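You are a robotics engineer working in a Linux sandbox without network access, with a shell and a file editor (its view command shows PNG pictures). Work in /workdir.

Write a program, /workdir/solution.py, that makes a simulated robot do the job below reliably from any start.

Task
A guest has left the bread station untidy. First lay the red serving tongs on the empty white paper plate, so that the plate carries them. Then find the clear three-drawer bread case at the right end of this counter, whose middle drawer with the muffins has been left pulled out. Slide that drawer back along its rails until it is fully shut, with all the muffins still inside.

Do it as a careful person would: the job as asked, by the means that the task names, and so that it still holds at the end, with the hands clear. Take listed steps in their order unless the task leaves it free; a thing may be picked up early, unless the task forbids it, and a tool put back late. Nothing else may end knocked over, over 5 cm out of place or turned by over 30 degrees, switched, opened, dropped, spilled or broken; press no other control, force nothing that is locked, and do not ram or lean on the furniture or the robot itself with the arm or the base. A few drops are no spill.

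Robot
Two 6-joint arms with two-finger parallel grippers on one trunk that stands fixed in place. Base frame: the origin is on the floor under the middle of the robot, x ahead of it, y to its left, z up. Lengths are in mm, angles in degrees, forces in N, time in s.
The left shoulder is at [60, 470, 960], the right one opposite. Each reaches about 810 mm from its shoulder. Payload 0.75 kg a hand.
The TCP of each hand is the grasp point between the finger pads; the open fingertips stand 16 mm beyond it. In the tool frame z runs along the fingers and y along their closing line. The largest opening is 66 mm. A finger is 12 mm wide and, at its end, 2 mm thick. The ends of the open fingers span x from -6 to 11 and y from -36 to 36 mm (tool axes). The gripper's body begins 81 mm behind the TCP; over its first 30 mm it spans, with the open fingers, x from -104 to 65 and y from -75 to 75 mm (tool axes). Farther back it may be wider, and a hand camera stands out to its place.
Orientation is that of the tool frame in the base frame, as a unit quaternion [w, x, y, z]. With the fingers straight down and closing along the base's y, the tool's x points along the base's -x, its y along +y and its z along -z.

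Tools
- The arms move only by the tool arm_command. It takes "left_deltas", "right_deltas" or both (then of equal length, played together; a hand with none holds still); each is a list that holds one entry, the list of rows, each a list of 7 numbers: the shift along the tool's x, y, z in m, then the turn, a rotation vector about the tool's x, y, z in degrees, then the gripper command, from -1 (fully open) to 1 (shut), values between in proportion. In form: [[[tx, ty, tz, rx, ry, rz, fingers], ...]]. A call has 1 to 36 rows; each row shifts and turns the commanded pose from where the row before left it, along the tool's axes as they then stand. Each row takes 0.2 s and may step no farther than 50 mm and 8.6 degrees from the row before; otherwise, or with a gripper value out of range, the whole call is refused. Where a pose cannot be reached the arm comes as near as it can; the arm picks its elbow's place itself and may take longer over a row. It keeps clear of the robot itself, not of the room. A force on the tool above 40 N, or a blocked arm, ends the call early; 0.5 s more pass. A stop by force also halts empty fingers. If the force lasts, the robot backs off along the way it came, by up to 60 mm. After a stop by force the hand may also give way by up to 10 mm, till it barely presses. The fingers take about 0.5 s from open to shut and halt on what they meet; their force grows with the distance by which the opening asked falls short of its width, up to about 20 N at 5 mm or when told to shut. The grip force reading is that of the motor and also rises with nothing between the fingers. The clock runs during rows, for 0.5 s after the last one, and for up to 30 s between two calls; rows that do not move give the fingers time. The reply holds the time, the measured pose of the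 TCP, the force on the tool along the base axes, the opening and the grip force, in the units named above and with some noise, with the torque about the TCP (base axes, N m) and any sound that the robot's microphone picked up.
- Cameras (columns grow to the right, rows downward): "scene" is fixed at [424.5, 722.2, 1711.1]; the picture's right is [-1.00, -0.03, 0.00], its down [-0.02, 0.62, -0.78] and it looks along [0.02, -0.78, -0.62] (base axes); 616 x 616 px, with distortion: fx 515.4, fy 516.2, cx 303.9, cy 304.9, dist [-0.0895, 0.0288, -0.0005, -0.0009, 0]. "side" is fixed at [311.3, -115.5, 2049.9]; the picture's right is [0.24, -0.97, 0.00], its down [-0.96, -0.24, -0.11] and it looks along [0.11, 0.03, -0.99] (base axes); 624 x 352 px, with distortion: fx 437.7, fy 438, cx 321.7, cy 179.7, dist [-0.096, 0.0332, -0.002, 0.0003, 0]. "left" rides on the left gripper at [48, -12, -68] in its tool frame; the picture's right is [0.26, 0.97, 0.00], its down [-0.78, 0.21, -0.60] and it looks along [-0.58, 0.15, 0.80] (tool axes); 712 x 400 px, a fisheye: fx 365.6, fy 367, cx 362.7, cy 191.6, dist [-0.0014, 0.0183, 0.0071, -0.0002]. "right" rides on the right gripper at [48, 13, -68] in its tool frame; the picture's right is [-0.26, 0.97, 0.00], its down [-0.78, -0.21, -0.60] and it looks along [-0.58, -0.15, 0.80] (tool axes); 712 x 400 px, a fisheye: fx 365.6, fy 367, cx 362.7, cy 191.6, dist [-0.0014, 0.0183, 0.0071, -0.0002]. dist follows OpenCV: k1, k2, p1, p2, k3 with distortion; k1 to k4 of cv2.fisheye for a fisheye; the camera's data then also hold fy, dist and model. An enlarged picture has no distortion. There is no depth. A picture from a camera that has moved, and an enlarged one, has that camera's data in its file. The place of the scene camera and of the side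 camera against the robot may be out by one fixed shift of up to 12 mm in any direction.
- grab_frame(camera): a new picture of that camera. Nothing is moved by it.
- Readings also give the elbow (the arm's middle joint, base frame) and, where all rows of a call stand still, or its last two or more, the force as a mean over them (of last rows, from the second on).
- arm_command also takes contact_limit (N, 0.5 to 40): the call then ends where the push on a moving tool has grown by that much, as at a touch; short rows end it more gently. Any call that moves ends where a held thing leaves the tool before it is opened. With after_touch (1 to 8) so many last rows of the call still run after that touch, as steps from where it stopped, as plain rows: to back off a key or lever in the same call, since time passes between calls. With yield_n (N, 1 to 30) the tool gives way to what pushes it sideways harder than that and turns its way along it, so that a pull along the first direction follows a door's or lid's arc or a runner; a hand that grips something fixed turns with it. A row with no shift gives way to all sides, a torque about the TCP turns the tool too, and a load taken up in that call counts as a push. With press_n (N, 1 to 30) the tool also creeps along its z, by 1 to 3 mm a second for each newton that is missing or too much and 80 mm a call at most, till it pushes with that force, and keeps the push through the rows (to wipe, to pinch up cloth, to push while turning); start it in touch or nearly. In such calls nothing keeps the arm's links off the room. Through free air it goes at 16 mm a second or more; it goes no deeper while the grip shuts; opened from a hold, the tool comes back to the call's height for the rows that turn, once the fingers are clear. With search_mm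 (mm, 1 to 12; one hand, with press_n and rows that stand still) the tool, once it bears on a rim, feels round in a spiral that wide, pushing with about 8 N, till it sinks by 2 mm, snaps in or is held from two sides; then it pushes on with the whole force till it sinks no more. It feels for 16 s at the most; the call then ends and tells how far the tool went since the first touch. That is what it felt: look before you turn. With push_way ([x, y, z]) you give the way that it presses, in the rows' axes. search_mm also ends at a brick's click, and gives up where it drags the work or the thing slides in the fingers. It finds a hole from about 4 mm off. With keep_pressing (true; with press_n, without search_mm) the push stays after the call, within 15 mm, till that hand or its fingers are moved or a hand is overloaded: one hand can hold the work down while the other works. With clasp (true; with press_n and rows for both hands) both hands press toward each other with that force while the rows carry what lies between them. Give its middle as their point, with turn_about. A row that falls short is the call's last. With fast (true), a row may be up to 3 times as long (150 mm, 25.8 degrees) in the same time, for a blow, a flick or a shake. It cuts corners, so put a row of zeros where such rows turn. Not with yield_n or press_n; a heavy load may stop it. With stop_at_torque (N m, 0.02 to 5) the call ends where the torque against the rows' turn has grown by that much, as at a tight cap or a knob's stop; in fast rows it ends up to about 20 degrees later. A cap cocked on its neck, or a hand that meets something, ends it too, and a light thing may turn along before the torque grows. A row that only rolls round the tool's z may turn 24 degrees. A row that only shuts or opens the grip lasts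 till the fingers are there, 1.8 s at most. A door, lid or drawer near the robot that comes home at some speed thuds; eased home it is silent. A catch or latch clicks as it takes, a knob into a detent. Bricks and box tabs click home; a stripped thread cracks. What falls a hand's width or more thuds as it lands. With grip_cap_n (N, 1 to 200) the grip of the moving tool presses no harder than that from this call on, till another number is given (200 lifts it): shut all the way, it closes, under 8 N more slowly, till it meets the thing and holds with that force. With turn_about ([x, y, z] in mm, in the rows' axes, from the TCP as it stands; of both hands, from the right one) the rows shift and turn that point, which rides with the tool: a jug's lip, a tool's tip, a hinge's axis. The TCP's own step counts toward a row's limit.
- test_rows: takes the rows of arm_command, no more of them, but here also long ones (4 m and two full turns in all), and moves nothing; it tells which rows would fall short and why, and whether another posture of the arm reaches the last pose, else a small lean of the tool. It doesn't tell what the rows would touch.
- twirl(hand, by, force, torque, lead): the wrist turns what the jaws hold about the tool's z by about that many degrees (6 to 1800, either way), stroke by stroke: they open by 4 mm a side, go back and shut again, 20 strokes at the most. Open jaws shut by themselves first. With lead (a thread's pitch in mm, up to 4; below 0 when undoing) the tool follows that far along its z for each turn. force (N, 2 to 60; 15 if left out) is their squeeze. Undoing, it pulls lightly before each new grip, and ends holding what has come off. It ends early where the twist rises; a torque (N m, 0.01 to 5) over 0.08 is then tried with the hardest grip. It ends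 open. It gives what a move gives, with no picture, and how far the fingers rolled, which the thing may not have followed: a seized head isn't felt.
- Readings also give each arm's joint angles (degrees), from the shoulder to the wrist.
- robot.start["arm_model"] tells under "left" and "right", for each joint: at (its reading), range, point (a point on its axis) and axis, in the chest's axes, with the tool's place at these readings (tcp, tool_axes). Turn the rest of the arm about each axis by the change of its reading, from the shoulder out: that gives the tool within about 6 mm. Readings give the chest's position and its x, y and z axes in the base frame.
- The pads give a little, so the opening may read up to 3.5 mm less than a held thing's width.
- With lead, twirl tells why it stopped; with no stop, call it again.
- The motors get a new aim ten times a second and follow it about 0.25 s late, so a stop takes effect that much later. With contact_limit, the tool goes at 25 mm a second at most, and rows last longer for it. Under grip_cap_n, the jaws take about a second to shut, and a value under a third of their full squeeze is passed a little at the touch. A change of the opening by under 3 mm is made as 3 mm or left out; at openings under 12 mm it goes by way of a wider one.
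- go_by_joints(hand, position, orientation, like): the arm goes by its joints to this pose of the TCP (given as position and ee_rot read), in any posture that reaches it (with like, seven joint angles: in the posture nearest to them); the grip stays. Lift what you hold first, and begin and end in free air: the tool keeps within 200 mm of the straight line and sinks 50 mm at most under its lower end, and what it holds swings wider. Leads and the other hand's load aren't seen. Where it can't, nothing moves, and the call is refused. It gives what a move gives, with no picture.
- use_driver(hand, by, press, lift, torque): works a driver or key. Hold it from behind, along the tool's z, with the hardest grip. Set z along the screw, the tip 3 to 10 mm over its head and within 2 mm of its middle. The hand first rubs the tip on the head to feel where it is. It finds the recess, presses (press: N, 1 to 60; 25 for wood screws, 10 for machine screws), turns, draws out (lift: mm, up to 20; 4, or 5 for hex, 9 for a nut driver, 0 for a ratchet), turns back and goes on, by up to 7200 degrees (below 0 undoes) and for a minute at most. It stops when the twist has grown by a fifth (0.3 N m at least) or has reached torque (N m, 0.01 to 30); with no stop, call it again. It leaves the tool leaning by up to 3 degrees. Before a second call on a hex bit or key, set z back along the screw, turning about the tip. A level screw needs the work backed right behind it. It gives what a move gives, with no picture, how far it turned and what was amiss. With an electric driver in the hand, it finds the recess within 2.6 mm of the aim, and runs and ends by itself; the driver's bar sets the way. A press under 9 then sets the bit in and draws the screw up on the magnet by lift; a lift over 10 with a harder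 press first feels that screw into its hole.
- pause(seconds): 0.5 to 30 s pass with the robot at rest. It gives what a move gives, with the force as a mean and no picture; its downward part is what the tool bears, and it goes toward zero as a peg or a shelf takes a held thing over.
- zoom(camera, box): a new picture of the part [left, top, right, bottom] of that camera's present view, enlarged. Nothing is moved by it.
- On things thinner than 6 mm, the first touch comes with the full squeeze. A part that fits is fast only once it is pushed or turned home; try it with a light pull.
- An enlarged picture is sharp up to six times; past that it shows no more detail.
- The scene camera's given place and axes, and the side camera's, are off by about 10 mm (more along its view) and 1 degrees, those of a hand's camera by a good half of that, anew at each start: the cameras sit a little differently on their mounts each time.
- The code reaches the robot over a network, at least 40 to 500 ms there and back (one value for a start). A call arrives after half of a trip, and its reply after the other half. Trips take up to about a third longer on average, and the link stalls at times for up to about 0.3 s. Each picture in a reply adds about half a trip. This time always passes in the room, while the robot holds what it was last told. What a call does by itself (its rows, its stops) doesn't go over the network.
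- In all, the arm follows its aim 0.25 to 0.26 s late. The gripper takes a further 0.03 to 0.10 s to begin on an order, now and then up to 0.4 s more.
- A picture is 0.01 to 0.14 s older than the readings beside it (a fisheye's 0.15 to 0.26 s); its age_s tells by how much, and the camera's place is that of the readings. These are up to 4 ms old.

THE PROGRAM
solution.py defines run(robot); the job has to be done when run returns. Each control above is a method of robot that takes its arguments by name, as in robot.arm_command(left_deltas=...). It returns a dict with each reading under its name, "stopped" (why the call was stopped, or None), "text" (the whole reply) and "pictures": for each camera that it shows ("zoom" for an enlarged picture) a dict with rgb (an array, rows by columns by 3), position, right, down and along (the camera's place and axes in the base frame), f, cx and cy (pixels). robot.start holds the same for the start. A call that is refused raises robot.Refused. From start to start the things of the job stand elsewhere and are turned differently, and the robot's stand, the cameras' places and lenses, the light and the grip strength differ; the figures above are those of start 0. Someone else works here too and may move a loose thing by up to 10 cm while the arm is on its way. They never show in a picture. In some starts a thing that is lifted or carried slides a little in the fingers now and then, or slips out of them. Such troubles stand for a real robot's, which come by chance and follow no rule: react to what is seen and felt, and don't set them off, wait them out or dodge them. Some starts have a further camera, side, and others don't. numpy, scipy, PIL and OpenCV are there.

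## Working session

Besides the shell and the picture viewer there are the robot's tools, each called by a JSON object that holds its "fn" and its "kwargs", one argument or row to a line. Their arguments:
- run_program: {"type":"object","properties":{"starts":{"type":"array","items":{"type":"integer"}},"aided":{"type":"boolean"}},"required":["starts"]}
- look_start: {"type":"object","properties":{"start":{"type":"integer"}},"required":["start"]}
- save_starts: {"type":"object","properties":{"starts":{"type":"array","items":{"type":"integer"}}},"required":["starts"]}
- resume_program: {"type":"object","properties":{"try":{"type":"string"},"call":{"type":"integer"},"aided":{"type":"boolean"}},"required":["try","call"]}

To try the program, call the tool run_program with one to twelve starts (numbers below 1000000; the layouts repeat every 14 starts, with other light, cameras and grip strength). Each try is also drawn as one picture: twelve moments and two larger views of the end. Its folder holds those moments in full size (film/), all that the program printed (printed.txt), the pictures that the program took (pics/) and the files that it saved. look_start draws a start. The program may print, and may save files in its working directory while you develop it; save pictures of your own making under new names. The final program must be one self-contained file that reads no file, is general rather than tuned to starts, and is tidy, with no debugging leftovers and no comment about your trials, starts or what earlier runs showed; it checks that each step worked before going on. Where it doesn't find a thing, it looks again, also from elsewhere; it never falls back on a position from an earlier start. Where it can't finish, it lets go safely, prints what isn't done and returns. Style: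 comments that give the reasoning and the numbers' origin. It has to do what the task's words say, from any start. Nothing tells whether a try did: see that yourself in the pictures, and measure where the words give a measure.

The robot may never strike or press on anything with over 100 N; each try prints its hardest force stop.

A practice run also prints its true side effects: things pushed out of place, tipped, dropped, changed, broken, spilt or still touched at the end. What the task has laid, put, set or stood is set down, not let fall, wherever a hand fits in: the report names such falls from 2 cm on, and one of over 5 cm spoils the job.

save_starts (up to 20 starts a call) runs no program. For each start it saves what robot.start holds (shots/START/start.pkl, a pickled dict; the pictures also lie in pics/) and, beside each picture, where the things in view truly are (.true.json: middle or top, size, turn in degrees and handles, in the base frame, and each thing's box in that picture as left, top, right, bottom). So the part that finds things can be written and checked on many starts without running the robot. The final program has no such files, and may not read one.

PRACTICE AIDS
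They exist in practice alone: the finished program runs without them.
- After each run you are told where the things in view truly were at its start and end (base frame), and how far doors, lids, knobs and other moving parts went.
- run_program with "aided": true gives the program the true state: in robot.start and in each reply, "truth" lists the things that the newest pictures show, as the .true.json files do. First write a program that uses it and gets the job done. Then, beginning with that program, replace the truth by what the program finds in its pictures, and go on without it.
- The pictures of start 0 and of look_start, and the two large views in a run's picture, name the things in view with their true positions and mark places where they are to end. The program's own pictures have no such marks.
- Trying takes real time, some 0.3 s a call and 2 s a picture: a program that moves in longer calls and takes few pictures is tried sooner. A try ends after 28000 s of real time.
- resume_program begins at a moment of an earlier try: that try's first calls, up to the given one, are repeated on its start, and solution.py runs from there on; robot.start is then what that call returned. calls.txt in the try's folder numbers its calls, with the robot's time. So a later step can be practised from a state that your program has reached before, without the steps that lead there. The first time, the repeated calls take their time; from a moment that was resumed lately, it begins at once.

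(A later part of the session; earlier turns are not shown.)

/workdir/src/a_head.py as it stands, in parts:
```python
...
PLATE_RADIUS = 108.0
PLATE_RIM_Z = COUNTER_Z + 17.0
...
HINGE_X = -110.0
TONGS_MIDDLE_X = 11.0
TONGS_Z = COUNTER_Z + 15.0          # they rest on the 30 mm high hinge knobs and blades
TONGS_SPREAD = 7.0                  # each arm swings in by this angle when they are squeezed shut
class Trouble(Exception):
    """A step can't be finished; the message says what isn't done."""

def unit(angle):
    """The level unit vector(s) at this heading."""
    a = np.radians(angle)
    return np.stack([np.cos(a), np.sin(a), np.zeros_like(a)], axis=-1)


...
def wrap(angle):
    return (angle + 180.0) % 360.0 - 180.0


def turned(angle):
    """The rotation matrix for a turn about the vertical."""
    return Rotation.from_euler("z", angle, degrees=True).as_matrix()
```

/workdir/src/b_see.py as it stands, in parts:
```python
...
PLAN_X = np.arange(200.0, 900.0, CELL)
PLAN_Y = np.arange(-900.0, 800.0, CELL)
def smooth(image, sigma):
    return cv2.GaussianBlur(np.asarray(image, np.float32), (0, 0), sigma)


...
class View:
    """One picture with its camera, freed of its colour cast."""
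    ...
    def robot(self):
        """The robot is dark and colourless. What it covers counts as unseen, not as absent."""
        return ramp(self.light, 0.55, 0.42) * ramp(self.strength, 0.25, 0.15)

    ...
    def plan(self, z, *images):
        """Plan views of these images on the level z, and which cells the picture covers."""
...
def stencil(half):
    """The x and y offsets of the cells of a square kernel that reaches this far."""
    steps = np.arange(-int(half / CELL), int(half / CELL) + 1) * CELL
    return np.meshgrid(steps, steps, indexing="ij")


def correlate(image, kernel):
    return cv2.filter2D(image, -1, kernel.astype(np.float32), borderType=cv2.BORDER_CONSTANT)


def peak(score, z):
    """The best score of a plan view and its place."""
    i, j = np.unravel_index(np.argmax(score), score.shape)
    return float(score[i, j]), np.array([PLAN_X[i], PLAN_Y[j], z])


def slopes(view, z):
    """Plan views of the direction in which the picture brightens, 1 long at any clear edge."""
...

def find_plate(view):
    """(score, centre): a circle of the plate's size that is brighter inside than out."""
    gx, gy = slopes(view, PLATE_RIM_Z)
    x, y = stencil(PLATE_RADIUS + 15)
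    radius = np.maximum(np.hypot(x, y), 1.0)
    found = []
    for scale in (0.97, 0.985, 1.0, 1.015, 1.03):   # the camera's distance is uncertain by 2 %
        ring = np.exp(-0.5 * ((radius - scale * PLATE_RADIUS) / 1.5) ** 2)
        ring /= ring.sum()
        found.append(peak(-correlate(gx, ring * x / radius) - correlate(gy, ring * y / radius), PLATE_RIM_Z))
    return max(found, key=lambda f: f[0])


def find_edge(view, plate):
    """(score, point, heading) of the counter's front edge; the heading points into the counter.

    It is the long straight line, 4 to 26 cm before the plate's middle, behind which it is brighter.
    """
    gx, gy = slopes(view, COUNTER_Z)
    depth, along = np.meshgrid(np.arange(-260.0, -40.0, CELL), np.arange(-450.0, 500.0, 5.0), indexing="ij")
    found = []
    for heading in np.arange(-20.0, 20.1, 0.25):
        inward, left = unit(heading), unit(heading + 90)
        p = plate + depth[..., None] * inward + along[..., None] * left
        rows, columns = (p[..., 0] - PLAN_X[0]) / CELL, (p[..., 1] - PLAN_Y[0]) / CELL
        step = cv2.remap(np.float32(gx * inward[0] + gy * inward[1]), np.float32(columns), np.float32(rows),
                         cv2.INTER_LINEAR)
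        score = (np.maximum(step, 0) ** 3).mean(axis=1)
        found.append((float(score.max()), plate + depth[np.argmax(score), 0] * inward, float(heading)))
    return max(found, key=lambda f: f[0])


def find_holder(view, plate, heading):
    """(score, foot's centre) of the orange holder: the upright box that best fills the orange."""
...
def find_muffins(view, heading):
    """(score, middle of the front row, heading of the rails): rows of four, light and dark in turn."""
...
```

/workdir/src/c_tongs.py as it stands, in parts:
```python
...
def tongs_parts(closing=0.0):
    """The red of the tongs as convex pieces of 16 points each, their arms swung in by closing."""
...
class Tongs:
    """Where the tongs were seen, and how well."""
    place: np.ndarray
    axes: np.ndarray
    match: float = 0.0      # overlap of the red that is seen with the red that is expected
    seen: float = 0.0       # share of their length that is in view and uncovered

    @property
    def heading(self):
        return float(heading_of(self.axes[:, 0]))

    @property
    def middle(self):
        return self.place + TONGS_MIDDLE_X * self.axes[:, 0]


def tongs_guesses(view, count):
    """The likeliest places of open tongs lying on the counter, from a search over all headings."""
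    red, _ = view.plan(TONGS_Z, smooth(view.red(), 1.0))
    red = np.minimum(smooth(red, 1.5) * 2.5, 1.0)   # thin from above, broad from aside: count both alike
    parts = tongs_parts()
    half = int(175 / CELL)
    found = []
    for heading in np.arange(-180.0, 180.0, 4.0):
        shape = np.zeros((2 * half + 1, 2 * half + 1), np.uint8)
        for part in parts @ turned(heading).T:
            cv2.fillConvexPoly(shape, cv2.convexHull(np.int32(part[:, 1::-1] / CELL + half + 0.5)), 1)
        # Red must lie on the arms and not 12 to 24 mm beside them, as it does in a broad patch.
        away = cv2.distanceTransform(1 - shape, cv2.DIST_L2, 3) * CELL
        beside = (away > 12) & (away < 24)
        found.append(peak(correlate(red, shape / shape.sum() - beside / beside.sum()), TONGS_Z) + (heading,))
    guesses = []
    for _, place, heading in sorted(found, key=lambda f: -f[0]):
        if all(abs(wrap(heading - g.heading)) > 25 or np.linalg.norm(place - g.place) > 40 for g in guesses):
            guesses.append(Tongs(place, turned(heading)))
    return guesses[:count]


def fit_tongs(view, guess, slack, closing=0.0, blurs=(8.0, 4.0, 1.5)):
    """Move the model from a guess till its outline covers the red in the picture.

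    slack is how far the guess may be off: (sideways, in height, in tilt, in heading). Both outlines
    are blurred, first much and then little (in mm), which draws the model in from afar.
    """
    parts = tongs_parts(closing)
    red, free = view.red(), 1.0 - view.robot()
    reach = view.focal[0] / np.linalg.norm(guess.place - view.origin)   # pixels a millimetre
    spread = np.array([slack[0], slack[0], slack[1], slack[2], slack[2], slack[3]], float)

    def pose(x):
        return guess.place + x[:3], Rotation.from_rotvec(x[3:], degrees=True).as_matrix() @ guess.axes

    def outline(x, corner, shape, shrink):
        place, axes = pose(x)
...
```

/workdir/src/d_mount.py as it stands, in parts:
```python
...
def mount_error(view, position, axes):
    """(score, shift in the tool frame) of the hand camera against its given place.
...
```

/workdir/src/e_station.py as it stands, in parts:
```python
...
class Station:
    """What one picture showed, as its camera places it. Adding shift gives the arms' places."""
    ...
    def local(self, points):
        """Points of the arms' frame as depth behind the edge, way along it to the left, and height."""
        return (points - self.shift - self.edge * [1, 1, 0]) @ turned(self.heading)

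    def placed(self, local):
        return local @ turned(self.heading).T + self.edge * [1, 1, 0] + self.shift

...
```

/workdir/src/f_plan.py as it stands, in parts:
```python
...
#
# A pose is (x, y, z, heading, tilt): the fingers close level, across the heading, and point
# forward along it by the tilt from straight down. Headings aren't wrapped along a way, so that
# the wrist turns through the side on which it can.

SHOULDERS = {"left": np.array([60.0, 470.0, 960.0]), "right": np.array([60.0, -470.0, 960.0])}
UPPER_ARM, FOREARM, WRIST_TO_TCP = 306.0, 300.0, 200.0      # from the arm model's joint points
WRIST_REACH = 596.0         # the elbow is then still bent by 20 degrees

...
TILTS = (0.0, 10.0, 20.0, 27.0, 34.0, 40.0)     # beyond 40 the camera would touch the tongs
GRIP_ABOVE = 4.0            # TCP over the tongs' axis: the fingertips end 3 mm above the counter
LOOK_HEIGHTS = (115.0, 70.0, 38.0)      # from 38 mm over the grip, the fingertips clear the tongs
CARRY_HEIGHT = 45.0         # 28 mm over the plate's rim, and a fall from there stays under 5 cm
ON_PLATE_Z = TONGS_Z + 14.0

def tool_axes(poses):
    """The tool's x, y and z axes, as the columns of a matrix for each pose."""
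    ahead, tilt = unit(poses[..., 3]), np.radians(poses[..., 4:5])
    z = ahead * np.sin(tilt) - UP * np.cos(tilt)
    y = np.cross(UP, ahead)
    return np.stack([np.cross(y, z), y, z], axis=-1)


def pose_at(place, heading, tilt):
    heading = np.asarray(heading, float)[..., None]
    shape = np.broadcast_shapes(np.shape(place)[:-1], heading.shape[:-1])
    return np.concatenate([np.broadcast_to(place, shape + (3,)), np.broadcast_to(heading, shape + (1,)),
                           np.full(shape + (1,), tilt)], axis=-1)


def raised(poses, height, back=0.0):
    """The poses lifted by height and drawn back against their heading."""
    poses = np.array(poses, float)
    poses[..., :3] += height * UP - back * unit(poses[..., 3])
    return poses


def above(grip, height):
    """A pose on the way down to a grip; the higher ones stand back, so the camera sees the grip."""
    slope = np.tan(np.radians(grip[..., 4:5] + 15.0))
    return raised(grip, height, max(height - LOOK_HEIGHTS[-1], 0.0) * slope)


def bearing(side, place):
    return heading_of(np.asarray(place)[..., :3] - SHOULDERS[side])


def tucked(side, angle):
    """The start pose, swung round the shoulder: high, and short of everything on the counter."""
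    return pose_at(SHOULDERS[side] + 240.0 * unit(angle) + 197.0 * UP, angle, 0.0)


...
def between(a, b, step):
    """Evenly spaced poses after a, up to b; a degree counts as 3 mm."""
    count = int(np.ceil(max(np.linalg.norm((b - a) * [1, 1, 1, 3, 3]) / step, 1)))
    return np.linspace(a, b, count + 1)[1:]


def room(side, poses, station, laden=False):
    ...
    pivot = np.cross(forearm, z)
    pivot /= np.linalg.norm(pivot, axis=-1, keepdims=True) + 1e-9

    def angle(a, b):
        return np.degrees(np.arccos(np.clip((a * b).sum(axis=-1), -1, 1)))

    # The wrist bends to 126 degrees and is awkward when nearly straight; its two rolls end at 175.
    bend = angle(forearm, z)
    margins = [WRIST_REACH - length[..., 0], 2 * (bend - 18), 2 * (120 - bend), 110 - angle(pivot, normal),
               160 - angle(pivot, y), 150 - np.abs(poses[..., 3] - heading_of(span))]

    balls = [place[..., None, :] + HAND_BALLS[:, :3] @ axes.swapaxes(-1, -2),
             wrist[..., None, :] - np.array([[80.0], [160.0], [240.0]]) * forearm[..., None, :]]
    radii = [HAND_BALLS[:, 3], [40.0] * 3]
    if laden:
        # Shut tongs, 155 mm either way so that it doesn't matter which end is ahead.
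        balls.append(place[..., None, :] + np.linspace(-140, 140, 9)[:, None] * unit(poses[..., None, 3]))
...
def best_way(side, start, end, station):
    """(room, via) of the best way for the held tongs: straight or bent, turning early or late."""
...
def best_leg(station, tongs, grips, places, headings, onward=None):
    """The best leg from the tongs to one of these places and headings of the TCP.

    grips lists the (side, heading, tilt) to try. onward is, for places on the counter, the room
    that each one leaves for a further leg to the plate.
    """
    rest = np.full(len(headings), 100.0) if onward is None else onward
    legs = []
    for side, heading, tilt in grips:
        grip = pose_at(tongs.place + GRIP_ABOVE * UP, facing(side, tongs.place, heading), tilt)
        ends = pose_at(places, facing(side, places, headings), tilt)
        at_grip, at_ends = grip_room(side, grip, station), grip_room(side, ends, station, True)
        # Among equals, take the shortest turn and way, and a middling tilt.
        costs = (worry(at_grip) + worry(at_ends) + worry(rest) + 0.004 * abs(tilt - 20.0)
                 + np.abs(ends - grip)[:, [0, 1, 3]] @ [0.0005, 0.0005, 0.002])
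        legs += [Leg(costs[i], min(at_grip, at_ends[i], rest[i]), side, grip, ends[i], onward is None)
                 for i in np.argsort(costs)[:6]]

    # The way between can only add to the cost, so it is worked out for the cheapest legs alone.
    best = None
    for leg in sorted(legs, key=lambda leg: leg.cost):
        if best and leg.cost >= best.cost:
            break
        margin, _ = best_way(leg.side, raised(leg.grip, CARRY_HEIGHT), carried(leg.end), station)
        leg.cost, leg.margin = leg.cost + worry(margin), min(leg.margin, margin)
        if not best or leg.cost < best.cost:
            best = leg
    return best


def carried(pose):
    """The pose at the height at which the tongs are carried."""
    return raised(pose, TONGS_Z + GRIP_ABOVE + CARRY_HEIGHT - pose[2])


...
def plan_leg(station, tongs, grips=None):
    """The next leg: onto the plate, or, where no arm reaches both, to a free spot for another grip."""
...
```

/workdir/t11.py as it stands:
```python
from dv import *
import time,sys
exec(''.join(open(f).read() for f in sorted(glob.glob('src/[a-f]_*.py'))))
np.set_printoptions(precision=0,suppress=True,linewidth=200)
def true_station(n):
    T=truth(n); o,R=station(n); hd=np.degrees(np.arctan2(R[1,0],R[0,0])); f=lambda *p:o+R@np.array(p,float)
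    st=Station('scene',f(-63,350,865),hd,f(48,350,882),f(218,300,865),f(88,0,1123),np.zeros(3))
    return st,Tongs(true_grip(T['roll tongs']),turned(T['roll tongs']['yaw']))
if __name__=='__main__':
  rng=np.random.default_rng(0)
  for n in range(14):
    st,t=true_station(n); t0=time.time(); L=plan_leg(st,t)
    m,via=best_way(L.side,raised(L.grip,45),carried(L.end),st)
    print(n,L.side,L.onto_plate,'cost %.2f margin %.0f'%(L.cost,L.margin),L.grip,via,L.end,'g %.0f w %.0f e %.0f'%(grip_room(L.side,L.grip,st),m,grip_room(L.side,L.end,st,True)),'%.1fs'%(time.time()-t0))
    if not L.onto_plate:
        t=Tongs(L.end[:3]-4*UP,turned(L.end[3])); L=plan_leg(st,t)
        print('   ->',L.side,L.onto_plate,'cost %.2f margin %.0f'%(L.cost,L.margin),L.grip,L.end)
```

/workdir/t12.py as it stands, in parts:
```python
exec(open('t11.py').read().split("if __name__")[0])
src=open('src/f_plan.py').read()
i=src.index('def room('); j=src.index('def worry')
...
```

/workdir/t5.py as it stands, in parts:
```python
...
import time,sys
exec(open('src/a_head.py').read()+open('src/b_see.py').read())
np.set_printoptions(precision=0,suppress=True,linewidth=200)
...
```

```bash
cd /workdir && python3 - <<'EOF'
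s=open('src/f_plan.py').read()
s=s.replace('''# A pose is (x, y, z, heading, tilt): the fingers close level, across the heading, and point
# forward along it by the tilt from straight down. Headings aren't wrapped along a way, so that
# the wrist turns through the side on which it can.
''','''# A pose is (x, y, z, heading, tilt, lean): the fingers point forward along the heading by the tilt
# from straight down, and close across it; planned poses have no lean, so they close level.
# Headings aren't wrapped along a way, so that the wrist turns through the side on which it can.
''')
i=s.index('def tool_axes'); j=s.index('def raised')
s=s[:i]+'''def tool_axes(poses):
    """The tool's x, y and z axes, as the columns of a matrix for each pose."""
    turns = Rotation.from_euler("ZYX", poses[..., 3:].reshape(-1, 3) * [1, -1, 1], degrees=True)
    return turns.as_matrix().reshape(poses.shape[:-1] + (3, 3)) * FINGERS_DOWN


def pose_at(place, heading, tilt):
    poses = np.zeros(np.broadcast_shapes(np.shape(place)[:-1], np.shape(heading)) + (6,))
    poses[..., :3], poses[..., 3], poses[..., 4] = place, heading, tilt
    return poses


'''+s[j:]
s=s.replace("WRIST_REACH = 596.0 ","FINGERS_DOWN = np.array([-1.0, 1.0, -1.0])                  # the tool's axes at no heading or tilt\nSTRIDE = np.array([1.0, 1.0, 1.0, 3.0, 3.0, 3.0])           # along a way, a degree counts as 3 mm\nWRIST_REACH = 596.0 ")
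s=s.replace("* [1, 1, 1, 3, 3]","* STRIDE").replace('"""Evenly spaced poses after a, up to b; a degree counts as 3 mm."""','"""Evenly spaced poses after a, up to b."""')
s=s.replace("2 * (bend - 18)","3 * (bend - 12)")
open('src/f_plan.py','w').write(s)

s=open('src/b_see.py').read()
i=s.index('def find_plate'); j=s.index('def find_edge')
s=s[:i]+'''def find_plate(view, near=None):
    """(score, centre): a circle of the plate's size that is brighter inside than out.

    Near a known place, within the 10 cm by which it may have been moved, a third of its rim will do.
    """
    gx, gy = slopes(view, PLATE_RIM_Z)
    covered, inside = view.plan(PLATE_RIM_Z, np.maximum(view.robot(), view.red()))
    free = (1.0 - cv2.dilate(covered, np.ones((7, 7), np.uint8))) * inside
    allowed, least = 1.0, 0.85
    if near is not None:
        allowed, least = np.hypot(PLAN_X[:, None] - near[0], PLAN_Y - near[1]) < 130.0, 0.35
    x, y = stencil(PLATE_RADIUS + 15)
    radius = np.maximum(np.hypot(x, y), 1.0)
    found = []
    for scale in (0.97, 0.985, 1.0, 1.015, 1.03):   # the camera's distance is uncertain by 2 %
        ring = np.exp(-0.5 * ((radius - scale * PLATE_RADIUS) / 1.5) ** 2)
        ring /= ring.sum()
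        score = -correlate(gx * free, ring * x / radius) - correlate(gy * free, ring * y / radius)
        found.append(peak(allowed * score / np.maximum(correlate(free, ring), least), PLATE_RIM_Z))
    return max(found, key=lambda f: f[0])


'''+s[j:]
open('src/b_see.py','w').write(s)

s=open('src/c_tongs.py').read()
s=s.replace('''def tongs_guesses(view, count):
    """The likeliest places of open tongs lying on the counter, from a search over all headings."""
    red, _ = view.plan(TONGS_Z, smooth(view.red(), 1.0))''','''def tongs_guesses(view, count, z, closing):
    """The likeliest places of level tongs at this height, from a search over all headings."""
    red, _ = view.plan(z, smooth(view.red(), 1.0))''')
s=s.replace("    parts = tongs_parts()\n","    parts = tongs_parts(closing)\n").replace("beside / beside.sum()), TONGS_Z)","beside / beside.sum()), z)")
s=s.replace('''    @property
    def middle(self):
        return self.place + TONGS_MIDDLE_X * self.axes[:, 0]
''','''    @property
    def sure(self):
        """Other red things, such as the holder's utensils, match by 0.7 at most."""
        return self.match > 0.8 and self.seen > 0.25
''')
s=s.rstrip('\n')+'''


def find_tongs(view, slack, expected=None, closing=0.0):
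    """The tongs, or None: sought where they are expected, and failing that in the whole picture."""
    if expected is not None:
        tongs = fit_tongs(view, expected, slack, closing)
        if tongs.sure and tongs.match > 0.9:
            return tongs
    guesses = tongs_guesses(view, 3, TONGS_Z if expected is None else expected.place[2], closing)
    fits = [fit_tongs(view, guess, slack, closing) for guess in guesses] + ([] if expected is None else [tongs])
    return max((fit for fit in fits if fit.sure), key=lambda fit: fit.match + 0.1 * fit.seen, default=None)


'''
open('src/c_tongs.py','w').write(s)
s=open('src/a_head.py').read()
s=s.replace("TONGS_MIDDLE_X = 11.0\n","")
s=s.replace('''def unit(angle):''','''class Setback(Trouble):
    """A step went wrong in a way that a fresh look and another try may mend."""


def unit(angle):''')
open('src/a_head.py','w').write(s)
EOF
cat > src/g_arm.py <<'EOF'
# ---------------------------------------------------------------------------------------------
# Moving

class Arm:
    """One arm. Its soft joints stick up to 25 mm short of a command, so fine moves go by the readings."""

    def __init__(self, robot, side):
        self.robot, self.side = robot, side
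        self.fingers = -1.0
        self.aim = np.zeros(6)
        self.read(robot.start)
        self.aim = self.pose.copy()     # the commanded pose
        self.mount = (0.5, np.zeros(3))     # the best score of mount_error so far, and its shift

    def read(self, reply):
        w, x, y, z = reply[self.side + "_ee_rot"]
        self.axes = Rotation.from_quat([x, y, z, w]).as_matrix()
        angles = Rotation.from_matrix(self.axes * FINGERS_DOWN).as_euler("ZYX", degrees=True) * [1, -1, 1]
        self.pose = np.concatenate([reply[self.side + "_position"], self.aim[3:] + wrap(angles - self.aim[3:])])
        self.force = np.array(reply[self.side + "_ft_force"], float)
        self.width = reply[self.side + "_gripper_width"]
        self.heard = " ".join(line for line in reply["text"].splitlines() if line.startswith("heard"))

    def send(self, aims):
        """Command these poses, one a row. A stop leaves the command where the tool then is."""
        # A last row at rest lets the arm settle: a hand camera's picture is a quarter second old.
        aims = np.vstack([self.aim, aims, aims[-1]])
        axes = tool_axes(aims)
        shifts = np.einsum("nij,ni->nj", axes[:-1], np.diff(aims[:, :3], axis=0)) / 1000.0
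        turns = Rotation.from_matrix(axes[:-1].swapaxes(1, 2) @ axes[1:]).as_rotvec(degrees=True)
        rows = np.column_stack([shifts, turns, np.full(len(shifts), self.fingers)]).tolist()
        for first in range(0, len(rows), 36):
            reply = self.robot.arm_command(**{self.side + "_deltas": [rows[first:first + 36]]})
            self.aim = aims[min(first + 36, len(rows))].copy()
            self.read(reply)
            if reply["stopped"]:
                self.aim = self.pose.copy()
                raise Setback(f"the {self.side} arm was {reply['stopped']}")

    def travel(self, *poses, step=24.0):
        """Go through free air, where being a centimetre off doesn't matter."""
        corners = (self.aim,) + poses
        self.send(np.vstack([between(a, b, step) for a, b in zip(corners, corners[1:])]))

    def reach(self, pose, within=np.inf, tries=4, step=12.0):
        """Move the command by what is missing to the pose, till the tool is that near."""
        for _ in range(tries):
            # Friction and sag explain 30 mm and 6 degrees at most; more would press on something.
            lead = np.clip(self.aim - self.pose, [-15, -15, -12, -5, -6, -5], [15, 15, 30, 5, 6, 5])
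            self.travel(pose + lead, step=step)
            if np.linalg.norm((self.pose - pose)[:3]) <= within:
                break

    def sink(self, lowest, expected):
        """Go down till something bears the hand, or to the lowest height; True if something does.

        The arm gives by 1 mm a newton, so a touch shows as the tool falling behind its command.
        So does friction while a joint turns about, hence more is asked far above the expected touch.
        """
        free_lag = 7.0
        for _ in range(30):
            height = self.pose[2]
            if height < lowest + 1.0:
                break
            step = min(4.0, height - lowest + 0.5)
            self.travel(raised(self.aim, -step))
            lag = self.pose[2] - self.aim[2]
            if height - self.pose[2] > 0.6 * step:
                free_lag = lag
            elif lag > (free_lag + 4.5 if self.pose[2] < expected + 10.0 else 15.0):
                self.travel(raised(self.aim, lag - free_lag))       # stop pressing
                return True
        return False

    def set_fingers(self, fingers, rows):
        """Bring the fingers to this command evenly over so many rows, the tool at rest."""
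        for self.fingers in np.linspace(self.fingers, fingers, rows + 1)[1:]:
            self.send([self.aim])

    def swing(self, angle):
        """From one tucked pose to another, round the shoulder."""
        start = self.aim[3]
        self.travel(*tucked(self.side, np.linspace(start, angle, int(abs(angle - start) / 20.0) + 2)))

    def view(self):
        """A picture of the hand camera, its place set right by the fingers if they are open."""
        view = View(self.robot.grab_frame(camera=self.side)["pictures"][self.side])
        if self.width > 64.0 and self.pose[2] > TONGS_Z + 90.0:     # nothing lies between them
            self.mount = max(self.mount, mount_error(view, self.pose[:3], self.axes), key=lambda m: m[0])
        view.origin += self.axes @ self.mount[1]
        return view


EOF
python3 t11.py
```

```text
0 left True cost 0.87 margin 9 [533. 264. 884.  15.  40.   0.] [483. 172. 929. -70.  40.   0.] [516.  -1. 898. -70.  40.   0.] g 58 w 9 e 28 0.1s
1 left True cost 0.95 margin 6 [511. 205. 884.  24.  34.   0.] [454. 136. 929. -70.  34.   0.] [498.  18. 898. -70.  34.   0.] g 60 w 6 e 33 0.2s
2 left True cost 1.05 margin 7 [609. 200. 884.  -6.  40.   0.] [530. 132. 929. -60.  40.   0.] [564.   3. 898. -60.  40.   0.] g 57 w 7 e 13 0.1s
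3 left True cost 0.82 margin 12 [430. 279. 881. -36.  27.   0.] [441. 165. 927. -60.  27.   0.] [460. -46. 898. -60.  27.   0.] g 37 w 14 e 12 0.1s
4 left True cost 0.43 margin 28 [ 497.  286.  884. -108.   34.    0.] [ 497.  286.  929. -108.   34.    0.] [481. -13. 898. -80.  34.   0.] g 28 w 31 e 30 0.1s
5 left True cost 0.88 margin 15 [ 494.  225.  884. -116.   40.    0.] [504. 133. 929. -96.  40.   0.] [522. -40. 898. -60.  40.   0.] g 15 w 18 e 18 0.1s
6 left True cost 1.05 margin 8 [501. 301. 884.  40.  40.   0.] [435. 196. 929.  -6.  40.   0.] [490.  22. 898. -90.  40.   0.] g 55 w 8 e 22 0.2s
7 left False cost 1.05 margin 9 [530.  10. 884.  -6.  40.   0.] [530.  10. 929.  -6.  40.   0.] [473.  12. 884.   0.  40.   0.] g 21 w 10 e 30 1.0s
   -> right True cost 0.95 margin 12 [473.  12. 884.  -0.  40.   0.] [ 492. -200.  898.   20.   40.    0.]
8 left True cost 0.74 margin 10 [524. 194. 884. -27.  34.   0.] [498. 117. 929. -70.  34.   0.] [488. -25. 898. -70.  34.   0.] g 35 w 10 e 27 0.1s
9 left True cost 0.36 margin 29 [471. 307. 884. -38.  27.   0.] [446. 210. 929. -70.  27.   0.] [482.  29. 898. -70.  27.   0.] g 50 w 29 e 29 0.1s
10 left True cost 1.06 margin 9 [525. 180. 884. -48.  40.   0.] [513.  92. 929. -70.  40.   0.] [491. -72. 898. -70.  40.   0.] g 29 w 11 e 9 0.1s
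11 left True cost 0.41 margin 26 [ 452.  261.  884. -123.   20.    0.] [ 459.  183.  929. -104.   20.    0.] [473.  38. 898. -70.  20.   0.] g 33 w 26 e 26 0.1s
12 left True cost 0.73 margin 10 [497. 244. 884. -26.  27.   0.] [500. 161. 929. -60.  27.   0.] [506.   7. 898. -60.  27.   0.] g 53 w 10 e 20 0.1s
13 left True cost 0.59 margin 19 [481. 271. 884. -98.  40.   0.] [498. 170. 929. -88.  40.   0.] [529. -19. 898. -70.  40.   0.] g 47 w 21 e 19 0.1s
```

```bash
cd /workdir && sed -i 's/^TILTS = .*/TILTS = (0.0, 10.0, 20.0, 26.0, 32.0, 37.0)     # from 45 on, the camera would touch the tongs/; s/0.004 \* abs(tilt - 20.0)$/0.0007 * (tilt - 20.0) ** 2/' src/f_plan.py && cat > src/h_job.py <<'EOF'
# ---------------------------------------------------------------------------------------------
# The job

# How far a guess at the tongs may be off (sideways, in height, in tilt, in heading). A fixed camera
# is too far away to tell height or tilt; the hand is off level by some degrees.
FAR_SLACK = (30.0, 1.0, 1.0, 10.0)
NEAR_SLACK = (30.0, 15.0, 4.0, 8.0)
HELD_WIDTH = (8.0, 20.0)    # both arms of the tongs, squeezed together, read 12 mm; one alone, 5 mm
REST_BEARINGS = {"left": 90.0, "right": 0.0}    # out of the cameras' way; a wall is near the right arm

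PUSH_TILT = 65.0            # so flat that the hand's bracket passes under the top drawer's handle
PUSH_Z = HANDLE_Z + 45.0    # on the drawer's front, where fingers and camera clear its handle
PUSH_SHORT = 21.0           # from the TCP to the front's inner face while the fingertips touch it


class Job:
    def __init__(self, robot):
        self.robot = robot
        self.arms = {side: Arm(robot, side) for side in SHOULDERS}
        self.cameras = [name for name in ("scene", "side") if name in robot.start["pictures"]]
        self.shifts = {name: np.zeros(3) for name in self.cameras}
        self.undone = ["the tongs aren't on the plate", "the drawer isn't shut"]

    def view(self, camera):
        return View(self.robot.grab_frame(camera=camera)["pictures"][camera])

    # Looking

    def survey(self):
        """The station and the tongs in it, as the first camera that shows them all places them."""
        for side, arm in self.arms.items():
            if abs(arm.aim[3] - REST_BEARINGS[side]) > 5.0:
                arm.swing(REST_BEARINGS[side])
        for camera in self.cameras:
            view = self.view(camera)
            plate_score, plate = find_plate(view)
            edge_score, edge, heading = find_edge(view, plate)
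            holder_score, holder = find_holder(view, plate, heading)
            muffin_score, muffins, _ = find_muffins(view, heading)
            tongs = find_tongs(view, FAR_SLACK)
            note("survey", camera, plate_score, edge_score, holder_score, muffin_score, tongs and (tongs.match, tongs.seen))
            if plate_score > 0.65 and edge_score > 0.4 and holder_score > 0.3 and muffin_score > 0.4 and tongs:
                return Station(camera, edge, heading, plate, holder, muffins, self.shifts[camera]), tongs
        raise Trouble("no camera shows the plate, the tongs and the drawer")

    def tie(self, station, tongs, closing=0.0):
        """Look at the plate again, and set the station's shift by these tongs of the arms' frame."""
        view = self.view(station.camera)
        expected = Tongs(tongs.place - station.shift, turned(tongs.heading))
        seen = find_tongs(view, FAR_SLACK, expected, closing)
        if seen and abs(wrap(seen.heading - tongs.heading)) < 20.0:
            station.shift[:2] = (tongs.place - seen.place)[:2]
        score, plate = find_plate(view, station.plate)
        note("tie", seen and (seen.match, seen.seen, wrap(seen.heading - tongs.heading)), station.shift, score, plate - station.plate)
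        if score > 0.7:
            station.plate = plate

    # The tongs

    def lay_tongs(self):
        laid = False
        for _ in range(7):
            station, tongs = self.survey()
            if laid:
                # Seen as if on the counter, tongs on the plate seem a centimetre or two farther off.
                view = self.view(station.camera)
                tongs = fit_tongs(view, Tongs(tongs.place + (ON_PLATE_Z - TONGS_Z) * UP, tongs.axes), FAR_SLACK)
                off = np.linalg.norm((tongs.place - station.plate)[:2])
                note("off", off)
                if off < 40.0:
                    return station
            leg = plan_leg(station, Tongs(tongs.place + station.shift, tongs.axes))
            arm = self.arms[leg.side]
            try:
                laid = False
                held = self.pick(arm, station, Tongs(tongs.place + station.shift, tongs.axes), leg)
                laid = self.put(arm, station, held)
            except Setback as setback:
                print(f"Trying again: {setback}.")
            self.withdraw(arm)
        raise Trouble("too many tries at the tongs went wrong")

    def pick(self, arm, station, tongs, leg):
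        """Go down to the tongs, led by the hand camera, and lift them. Gives their pose in the hand."""
        hover = above(leg.grip, LOOK_HEIGHTS[0])
        arm.swing(bearing(arm.side, hover))
        arm.travel(hover)
        stage, planned = 0, False
        for _ in range(10):
            before = tongs
            tongs = find_tongs(arm.view(), NEAR_SLACK, Tongs(tongs.place, turned(tongs.heading)))
            if tongs is None:
                raise Setback("the hand camera doesn't show the tongs")
            note("hand", stage, tongs.match, tongs.seen, tongs.place, tongs.heading, Rotation.from_matrix(turned(tongs.heading).T @ tongs.axes).as_rotvec(degrees=True), arm.mount)
            heading = arm.aim[3] + wrap(2 * (tongs.heading - arm.aim[3])) / 2
            if not planned or np.linalg.norm(tongs.place - before.place) > 35.0:
                # Only now is it known where the station stands for the arms, or the tongs were moved.
                self.tie(station, tongs)
                leg = plan_leg(station, tongs, [(arm.side, heading, tilt) for tilt in TILTS])
                other = plan_leg(station, tongs)
                note("plan", leg, other)
                if other.cost < leg.cost - 1.0:
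                    raise Setback("the tongs call for another grip")
                if leg.margin < -10.0:
                    raise Trouble("the tongs lie where no arm has room to take them to the plate")
                stage, planned = 0, True
            grip = pose_at(tongs.place + GRIP_ABOVE * UP, heading, leg.grip[4])
            ahead, aside, high = (arm.pose - above(grip, LOOK_HEIGHTS[stage]))[:3] @ turned(heading)
            twist = abs(arm.pose[3] - heading)
            if stage == 2 and abs(aside) < 4.0 and abs(ahead) < 12.0 and twist < 4.0:
                break
            # Come down a stage only when roughly in line, lest the hand sweep sideways low down.
            if stage < 2 and np.hypot(ahead, aside) < 30.0 and twist < 15.0:
                stage += 1
            arm.reach(above(grip, LOOK_HEIGHTS[stage]), within=5.0, tries=2)
        else:
            raise Setback("the hand doesn't come into line with the tongs")

        arm.reach(raised(grip, 14.0), step=8.0)
        arm.sink(grip[2], grip[2])
        mark("bottom", arm)
        if arm.pose[2] > grip[2] + 9.0:
            raise Setback("the fingers stand on something")
        arm.set_fingers(1.0, 2)
        mark("gripped", arm)
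        if not HELD_WIDTH[0] < arm.width < HELD_WIDTH[1]:
            raise Setback(f"the fingers closed to {arm.width:.0f} mm, not on both arms of the tongs")
        held = (arm.pose[2] - tongs.place[2], 180.0 * round((tongs.heading - heading) / 180.0))
        arm.reach(raised(arm.pose * [1, 1, 1, 1, 1, 0], CARRY_HEIGHT), within=5.0, step=8.0)
        mark("lifted", arm)
        return held

    def put(self, arm, station, held):
        """Carry the tongs and lay them down; True if on the plate, False if on the way to it."""
        tilt = arm.pose[4]
        for _ in range(4):
            tongs = Tongs(arm.pose[:3] - held[0] * UP, turned(arm.pose[3] + held[1]))
            self.tie(station, tongs, TONGS_SPREAD)
            start = pose_at(arm.pose[:3], arm.pose[3], tilt)
            leg = plan_leg(station, Tongs(start[:3] - (CARRY_HEIGHT + GRIP_ABOVE) * UP, tongs.axes), [(arm.side, start[3], tilt)])
            note("carry", leg)
            end = carried(leg.end)
            if np.linalg.norm((end - start)[:2]) < (10.0 if leg.onto_plate else 30.0):
                break
            _, via = best_way(arm.side, start, end, station)
            for pose in np.vstack([between(start, carried(via), 45.0), between(carried(via), end, 45.0)]):
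                arm.reach(pose)
                if not HELD_WIDTH[0] < arm.width < HELD_WIDTH[1]:
                    raise Setback("the tongs slipped out")
            arm.reach(end, within=5.0, tries=2)
            mark("carried", arm)
            if not leg.onto_plate:
                break
        rest = leg.end[2] - GRIP_ABOVE + held[0]
        arm.reach(raised(arm.pose, rest + 18.0 - arm.pose[2]), step=6.0)
        if not arm.sink(rest - 25.0, rest):
            raise Setback("nothing bears the tongs where they were to lie")
        mark("down", arm)
        arm.set_fingers(-1.0, 5)
        mark("opened", arm)
        return leg.onto_plate

    def withdraw(self, arm):
        """Open the hand, draw it straight up off the counter and tuck the arm."""
        if arm.fingers > -1.0:
            if arm.width > HELD_WIDTH[0]:
                arm.sink(TONGS_Z - 10.0, TONGS_Z)
            arm.set_fingers(-1.0, 3)
        grip = pose_at([*arm.pose[:2], TONGS_Z], *arm.pose[3:5])
        if arm.pose[2] < TONGS_Z + 60.0:
            arm.reach(raised(arm.pose, 40.0, 15.0), within=10.0, tries=2, step=8.0)
        hover = above(grip, LOOK_HEIGHTS[0] + 15.0)
        arm.travel(hover, tucked(arm.side, bearing(arm.side, hover)))

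    # The drawer

    def shut_drawer(self, station):
        arm = self.arms["right"]
        depth, middle, _ = station.local(station.muffins + station.shift)
        inward = unit(station.heading)

        def pose(depth):
            return pose_at(station.placed(np.array([depth, middle, PUSH_Z])), station.heading, PUSH_TILT)

        touch, home = depth - PANE_AHEAD - PUSH_SHORT, CASE_DEPTH - PUSH_SHORT
        arm.travel(pose(touch - 70.0))
        arm.set_fingers(1.0, 1)
        arm.reach(pose(touch - 45.0), within=5.0, tries=2)
        mark("prepush", arm)
        clicked, sliding = False, []
        for _ in range(80):
            before = station.local(arm.pose[:3])[0]
            push = -arm.force @ inward
            step = 10.0 if before < home - 35.0 and push < 25.0 else 3.0
            aim = arm.aim + np.clip(pose(before) - arm.pose, -1.0, 1.0) + [*(step * inward), 0, 0, 0]
            try:
                arm.travel(aim, step=5.0)
            except Setback:
                break
            now, push = station.local(arm.pose[:3])[0], -arm.force @ inward
            note("push", now - home, now - before, push, arm.heard)
            clicked |= "click" in arm.heard
            if now - before > 0.6 * step:
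                sliding.append(push)
            elif clicked and push > np.median(sliding[-5:]) + 8.0:
                break
            if push > 35.0:
                break
        arm.travel(pose(now - 60.0), step=10.0)
        arm.travel(pose(touch - 70.0), tucked("right", 0.0))
        mark("after", arm)


def run(robot):
    job = Job(robot)
    try:
        station = job.lay_tongs()
        job.undone.pop(0)
        job.shut_drawer(station)
        job.undone.pop(0)
    except Trouble as trouble:
        print(f"Not done: {' and '.join(job.undone)}, because {trouble}.")
    else:
        print("Done: the tongs lie on the plate and the drawer is shut.")
EOF
cat > dev_tail.py <<'EOF'


# ======== DEV ONLY ========
import pickle, time, traceback
np.set_printoptions(precision=1, suppress=True, linewidth=250)
LOG = []
SPY = None
def _fmt(a):
    if isinstance(a, (float, np.floating)): return "%.2f" % a
    if isinstance(a, tuple): return "(" + " ".join(map(_fmt, a)) + ")"
    if isinstance(a, Leg): return "[%s plate=%s cost %.2f margin %.0f grip %s end %s]" % (a.side, a.onto_plate, a.cost, a.margin, a.grip[:5], a.end[:5])
    return str(a)
def note(*a):
    print("##", " ".join(map(_fmt, a)))
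def mark(tag, arm):
    print("@@", tag, "pose", arm.pose, "lead", arm.aim - arm.pose, "w", arm.width)
    if MARK_PICS and tag in MARK_PICS:
        SPY.tag = tag
        SPY.grab_frame(camera=arm.side)
        SPY.tag = ""
MARK_PICS = ("gripped", "lifted", "carried", "down")
class Spy:
    def __init__(s, robot):
        s.r = robot; s.start = robot.start; s.Refused = robot.Refused; s.last = robot.start; s.tag = ""; s.n = 0; s.known = {}; s.t = time.process_time()
    def truth(s, r):
        out = []
        for t in r.get("truth") or []:
            if t["name"] == "roll tongs": v = "T%s y%s t%s f%s" % ([int(x) for x in t["handles"][0]], int(t["yaw"]), t["tilt"], int(t["foot_top_z"][0]))
            elif t["name"] == "paper plate": v = "P%s" % [int(x) for x in t["centre"]]
            elif t["name"] == "muffin drawer": v = "D%s" % t["now"]
            else: continue
            if s.known.get(t["name"]) != v: out.append(v)
            s.known[t["name"]] = v
        return " ".join(out)
    def arm_command(s, **k):
        r = s.r.arm_command(**k); s.last = r; s.n += 1
        side = "left" if "left_deltas" in k else "right"
        extra = [l for l in r["text"].split("\n") if "joints allow" not in l and not l.startswith(("left_", "right_", "chest", "time_s"))]
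        print("%3d t%.0f" % (s.n, r["time_s"]), side[0], len(k[side + "_deltas"][0]), np.array(r[side + "_position"]), "F", np.round(r[side + "_ft_force"]), "w", r[side + "_gripper_width"], s.truth(r), extra or "")
        return r
    def grab_frame(s, camera):
        r = s.r.grab_frame(camera=camera); s.n += 1
        pic = dict(r["pictures"][camera]); pic.pop("rgb")
        LOG.append(dict(n=s.n, tag=s.tag, cam=camera, pic=pic, truth=r.get("truth"), last={k: v for k, v in s.last.items() if k not in ("pictures", "text", "arm_model")}))
        print("%3d pic" % s.n, camera, s.truth(r))
        return r
    def __getattr__(s, k): return getattr(s.r, k)
_run = run
def run(robot):
    global SPY
    SPY = Spy(robot)
    try: _run(SPY)
    except Exception: print(traceback.format_exc())
    pickle.dump(LOG, open("log.pkl", "wb"))
    print("cpu %.0f" % (time.process_time() - SPY.t))
EOF
cat > build.py <<'EOF'
import sys,glob,re
s=''.join(open(f).read() for f in sorted(glob.glob('/workdir/src/[a-z]_*.py')))
if sys.argv[1]=='dev': s+=open('/workdir/dev_tail.py').read()
else: s=re.sub(r'^ *(note|mark)\(.*\)\n','',s,flags=re.M)
open('/workdir/solution.py','w').write(s)
compile(s,'solution.py','exec'); print(len(s.splitlines()),'lines')
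EOF
python3 build.py dev && python3 t11.py
```

```text
1055 lines
0 left True cost 0.99 margin 9 [533. 264. 884.  15.  37.   0.] [483. 172. 929. -70.  37.   0.] [516.  -1. 898. -70.  37.   0.] g 65 w 9 e 28 0.2s
1 left True cost 0.97 margin 6 [511. 205. 884.  24.  26.   0.] [454. 136. 929. -60.  26.   0.] [498.  18. 898. -60.  26.   0.] g 49 w 6 e 20 0.2s
2 left True cost 1.40 margin 7 [609. 200. 884.  -6.  37.   0.] [530. 132. 929. -60.  37.   0.] [564.   3. 898. -60.  37.   0.] g 54 w 7 e 7 0.1s
3 left True cost 0.71 margin 16 [430. 279. 881. -36.  32.   0.] [451.  52. 928. -70.  32.   0.] [460. -46. 898. -70.  32.   0.] g 16 w 26 e 24 0.1s
4 left True cost 0.53 margin 24 [ 497.  286.  884. -108.   32.    0.] [ 497.  286.  929. -108.   32.    0.] [481. -13. 898. -80.  32.   0.] g 30 w 26 e 24 0.1s
5 left True cost 1.35 margin 9 [ 494.  225.  884. -116.   37.    0.] [504. 133. 929. -96.  37.   0.] [522. -40. 898. -60.  37.   0.] g 20 w 11 e 9 0.1s
6 left True cost 1.08 margin 6 [501. 301. 884.  40.  26.   0.] [435. 196. 929.  -2.  26.   0.] [490.  22. 898. -80.  26.   0.] g 40 w 6 e 22 0.2s
7 left False cost 1.49 margin 10 [530.  10. 884.  -6.  37.   0.] [530.  10. 929.  -6.  37.   0.] [470. -23. 884.  -0.  37.   0.] g 14 w 10 e 12 1.0s
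   -> right True cost 0.67 margin 12 [470. -23. 884.  -0.  26.   0.] [ 492. -200.  898.   30.   26.    0.]
8 left True cost 0.82 margin 10 [524. 194. 884. -27.  32.   0.] [498. 117. 929. -70.  32.   0.] [488. -25. 898. -70.  32.   0.] g 45 w 10 e 20 0.1s
9 left True cost 0.35 margin 29 [471. 307. 884. -38.  26.   0.] [446. 210. 929. -70.  26.   0.] [482.  29. 898. -70.  26.   0.] g 54 w 29 e 29 0.1s
10 left True cost 1.43 margin 6 [525. 180. 884. -48.  37.   0.] [463.   7. 929. -56.  37.   0.] [491. -72. 898. -60.  37.   0.] g 39 w 7 e 6 0.1s
11 left True cost 0.41 margin 26 [ 452.  261.  884. -123.   20.    0.] [ 459.  183.  929. -104.   20.    0.] [473.  38. 898. -70.  20.   0.] g 33 w 26 e 26 0.1s
12 left True cost 0.78 margin 10 [497. 244. 884. -26.  26.   0.] [500. 161. 929. -60.  26.   0.] [506.   7. 898. -60.  26.   0.] g 52 w 10 e 17 0.1s
13 left True cost 0.92 margin 15 [481. 271. 884. -98.  37.   0.] [481. 271. 929. -98.  37.   0.] [529. -19. 898. -60.  37.   0.] g 50 w 15 e 15 0.1s
```

{"fn": "run_program", "kwargs": {
  "starts": [0],
  "aided": true
}}

```text
start 0: the program ran to its end; ended at 218 s after 130 calls; force stops 0; side effects: none; picture: runs/006_start0/film.png
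truly, at the start (base frame, mm): roll tongs middle [520.0, 246.0, 880.0], turned -165.0 degrees; paper plate middle [516.0, -1.0, 873.0], turned -91.0 degrees; muffin drawer middle [600.0, -353.0, 1096.0], slid to 150.0 (shut 0.0, open 230.0); muffin middle [548.0, -491.0, 1104.0], turned -13.0 degrees; muffin middle [551.0, -397.0, 1104.0], turned 11.0 degrees; muffin middle [552.0, -306.0, 1104.0], turned 176.0 degrees; muffin middle [636.0, -492.0, 1104.0], turned -116.0 degrees; muffin middle [639.0, -399.0, 1104.0], turned 85.0 degrees; muffin middle [553.0, -215.0, 1104.0], turned 133.0 degrees; muffin middle [640.0, -309.0, 1104.0], turned 72.0 degrees; bagel middle [708.0, -474.0, 1273.0]; muffin middle [641.0, -216.0, 1104.0], turned 47.0 degrees; muffin middle [726.0, -493.0, 1104.0], turned -87.0 degrees; muffin middle [727.0, -401.0, 1104.0], turned 95.0 degrees; bagel middle [709.0, -356.0, 1273.0]
truly, at the end (base frame, mm): roll tongs middle [501.0, 26.0, 893.0], turned 104.0 degrees; paper plate middle [506.0, -2.0, 873.0], turned -85.0 degrees; muffin drawer middle [750.0, -356.0, 1096.0], slid to -0.0 (shut 0.0, open 230.0); muffin middle [700.0, -494.0, 1104.0], turned -13.0 degrees; muffin middle [703.0, -400.0, 1104.0], turned 11.0 degrees; bagel middle [708.0, -474.0, 1273.0]; muffin middle [703.0, -309.0, 1104.0], turned 176.0 degrees; bagel middle [709.0, -356.0, 1273.0]
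truly, parts that move: muffin drawer slides from 0 (shut) to 230 (open) mm: 150 at the start, -0 to 150 on the way, -0 at the end; bagel toaster cancel button slides from 0 (shut) to 2 (open) mm: -0 at the start, -0 to -0 on the way, -0 at the end; bagel toaster browning dial turns from 0 (shut) to 250 (open) degrees: 100 at the start, 100 to 100 on the way, 100 at the end; bagel toaster lever slides from 0 (shut) to 76 (open) mm: -0 at the start, -0 to -0 on the way, -0 at the end; bread toaster browning dial turns from 0 (shut) to 250 (open) degrees: 100 at the start, 100 to 100 on the way, 100 at the end; bread toaster cancel button slides from 0 (shut) to 2 (open) mm: -0 at the start, -0 to -0 on the way, -0 at the end; bagel drawer slides from 0 (shut) to 230 (open) mm: -0 at the start, -0 to -0 on the way, -0 at the end
0 16.10 
106 t184 r 4 [ 490.9 -361.4 1141. ] F [-16.  -3.  -5.] w 0.0 D136.1 
## push -130.73 9.69 15.77 
107 t186 r 4 [ 500.6 -361.4 1140.8] F [-16.  -2.  -6.] w 0.0 D126.3 
## push -121.03 9.69 16.31 
108 t187 r 4 [ 510.2 -361.5 1140.7] F [-17.  -1.  -6.] w 0.0 D116.6 
## push -111.44 9.60 16.77 
109 t189 r 4 [ 520.6 -361.9 1140.5] F [-18.  -2.  -6.] w 0.0 D106.0 
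## push -101.03 10.41 17.52 
110 t190 r 4 [ 530.3 -363.3 1140.7] F [-17.  -1.  -6.] w 0.0 D96.3 
## push -91.29 9.74 16.55 
111 t192 r 4 [ 541.2 -363.2 1140.7] F [-17.  -3. -10.] w 0.0 D85.2 
## push -80.40 10.89 16.77 
112 t193 r 4 [ 550.3 -364.6 1141.4] F [-18.  -1.  -7.] w 0.0 D76.2 
## push -71.25 9.14 18.24 
113 t194 r 4 [ 560.6 -364.6 1141.3] F [-19.  -2.  -6.] w 0.0 D65.8 
## push -60.96 10.29 18.53 
114 t196 r 4 [ 570.5 -364.5 1140.9] F [-18.  -2.  -4.] w 0.0 D55.8 
## push -51.07 9.89 17.92 
115 t197 r 4 [ 580.6 -364.8 1140.6] F [-19.  -2.  -6.] w 0.0 D45.6 
## push -40.96 10.10 18.53 
116 t199 r 4 [ 590.7 -365.8 1140.8] F [-19.  -2.  -6.] w 0.0 D35.3 
## push -30.84 10.13 18.52 
117 t200 r 2 [ 594.3 -365.4 1140.5] F [-19.  -4.  -8.] w 0.0 D32.0 
## push -27.25 3.58 18.74 
118 t201 r 2 [ 597.  -365.7 1140.7] F [-20.  -3.  -8.] w 0.0 D29.1 
## push -24.54 2.71 19.88 
119 t202 r 2 [ 600.6 -366.4 1141.4] F [-18.  -4.  -7.] w 0.0 D25.2 
## push -20.92 3.62 17.84 
120 t203 r 2 [ 603.4 -366.8 1142.1] F [-18.  -5.  -6.] w 0.0 D22.6 
## push -18.11 2.81 17.92 
121 t204 r 2 [ 606.5 -366.9 1142. ] F [-20.  -5.  -6.] w 0.0 D19.7 
## push -15.01 3.10 19.52 
122 t205 r 2 [ 609.9 -366.8 1141.8] F [-18.  -6.  -8.] w 0.0 D16.1 
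## push -11.61 3.39 17.89 
123 t206 r 2 [ 612.3 -367.5 1140.9] F [-17.  -4.  -5.] w 0.0 D13.7 
## push -9.19 2.42 16.85 
124 t207 r 2 [ 615.9 -367.7 1140. ] F [-16.  -5.  -7.] w 0.0 D10.0 
## push -5.58 3.60 16.33 
125 t208 r 2 [ 620.  -366.1 1141.2] F [-18.  -4.  -7.] w 0.0 D-0.0 ['heard: click']
## push -1.54 4.04 17.33 heard: click
126 t209 r 2 [ 623.2 -368.4 1141. ] F [-17.  -6.  -6.] w 0.0  
## push 1.74 3.28 17.19 
127 t210 r 2 [ 626.  -367.5 1141.4] F [-18.  -6.  -8.] w 0.0  
## push 4.50 2.77 17.67 
128 t211 r 2 [ 626.4 -367.6 1141.1] F [-29.  -8.  -8.] w 0.0  
## push 4.91 0.40 29.00 
129 t213 r 8 [ 572.1 -362.5 1130.6] F [17.  5.  3.] w 0.0  
130 t218 r 19 [ 298.3 -468.7 1156.7] F [-10.   1. -14.] w 0.0  
@@ after pose [ 298.3 -468.7 1156.7   -0.2    0.3   -0.2] lead [ 1.7 -1.3  0.3  0.2 -0.3  0.2] w 0.0
Done: the tongs lie on the plate and the drawer is shut.
cpu 29
```

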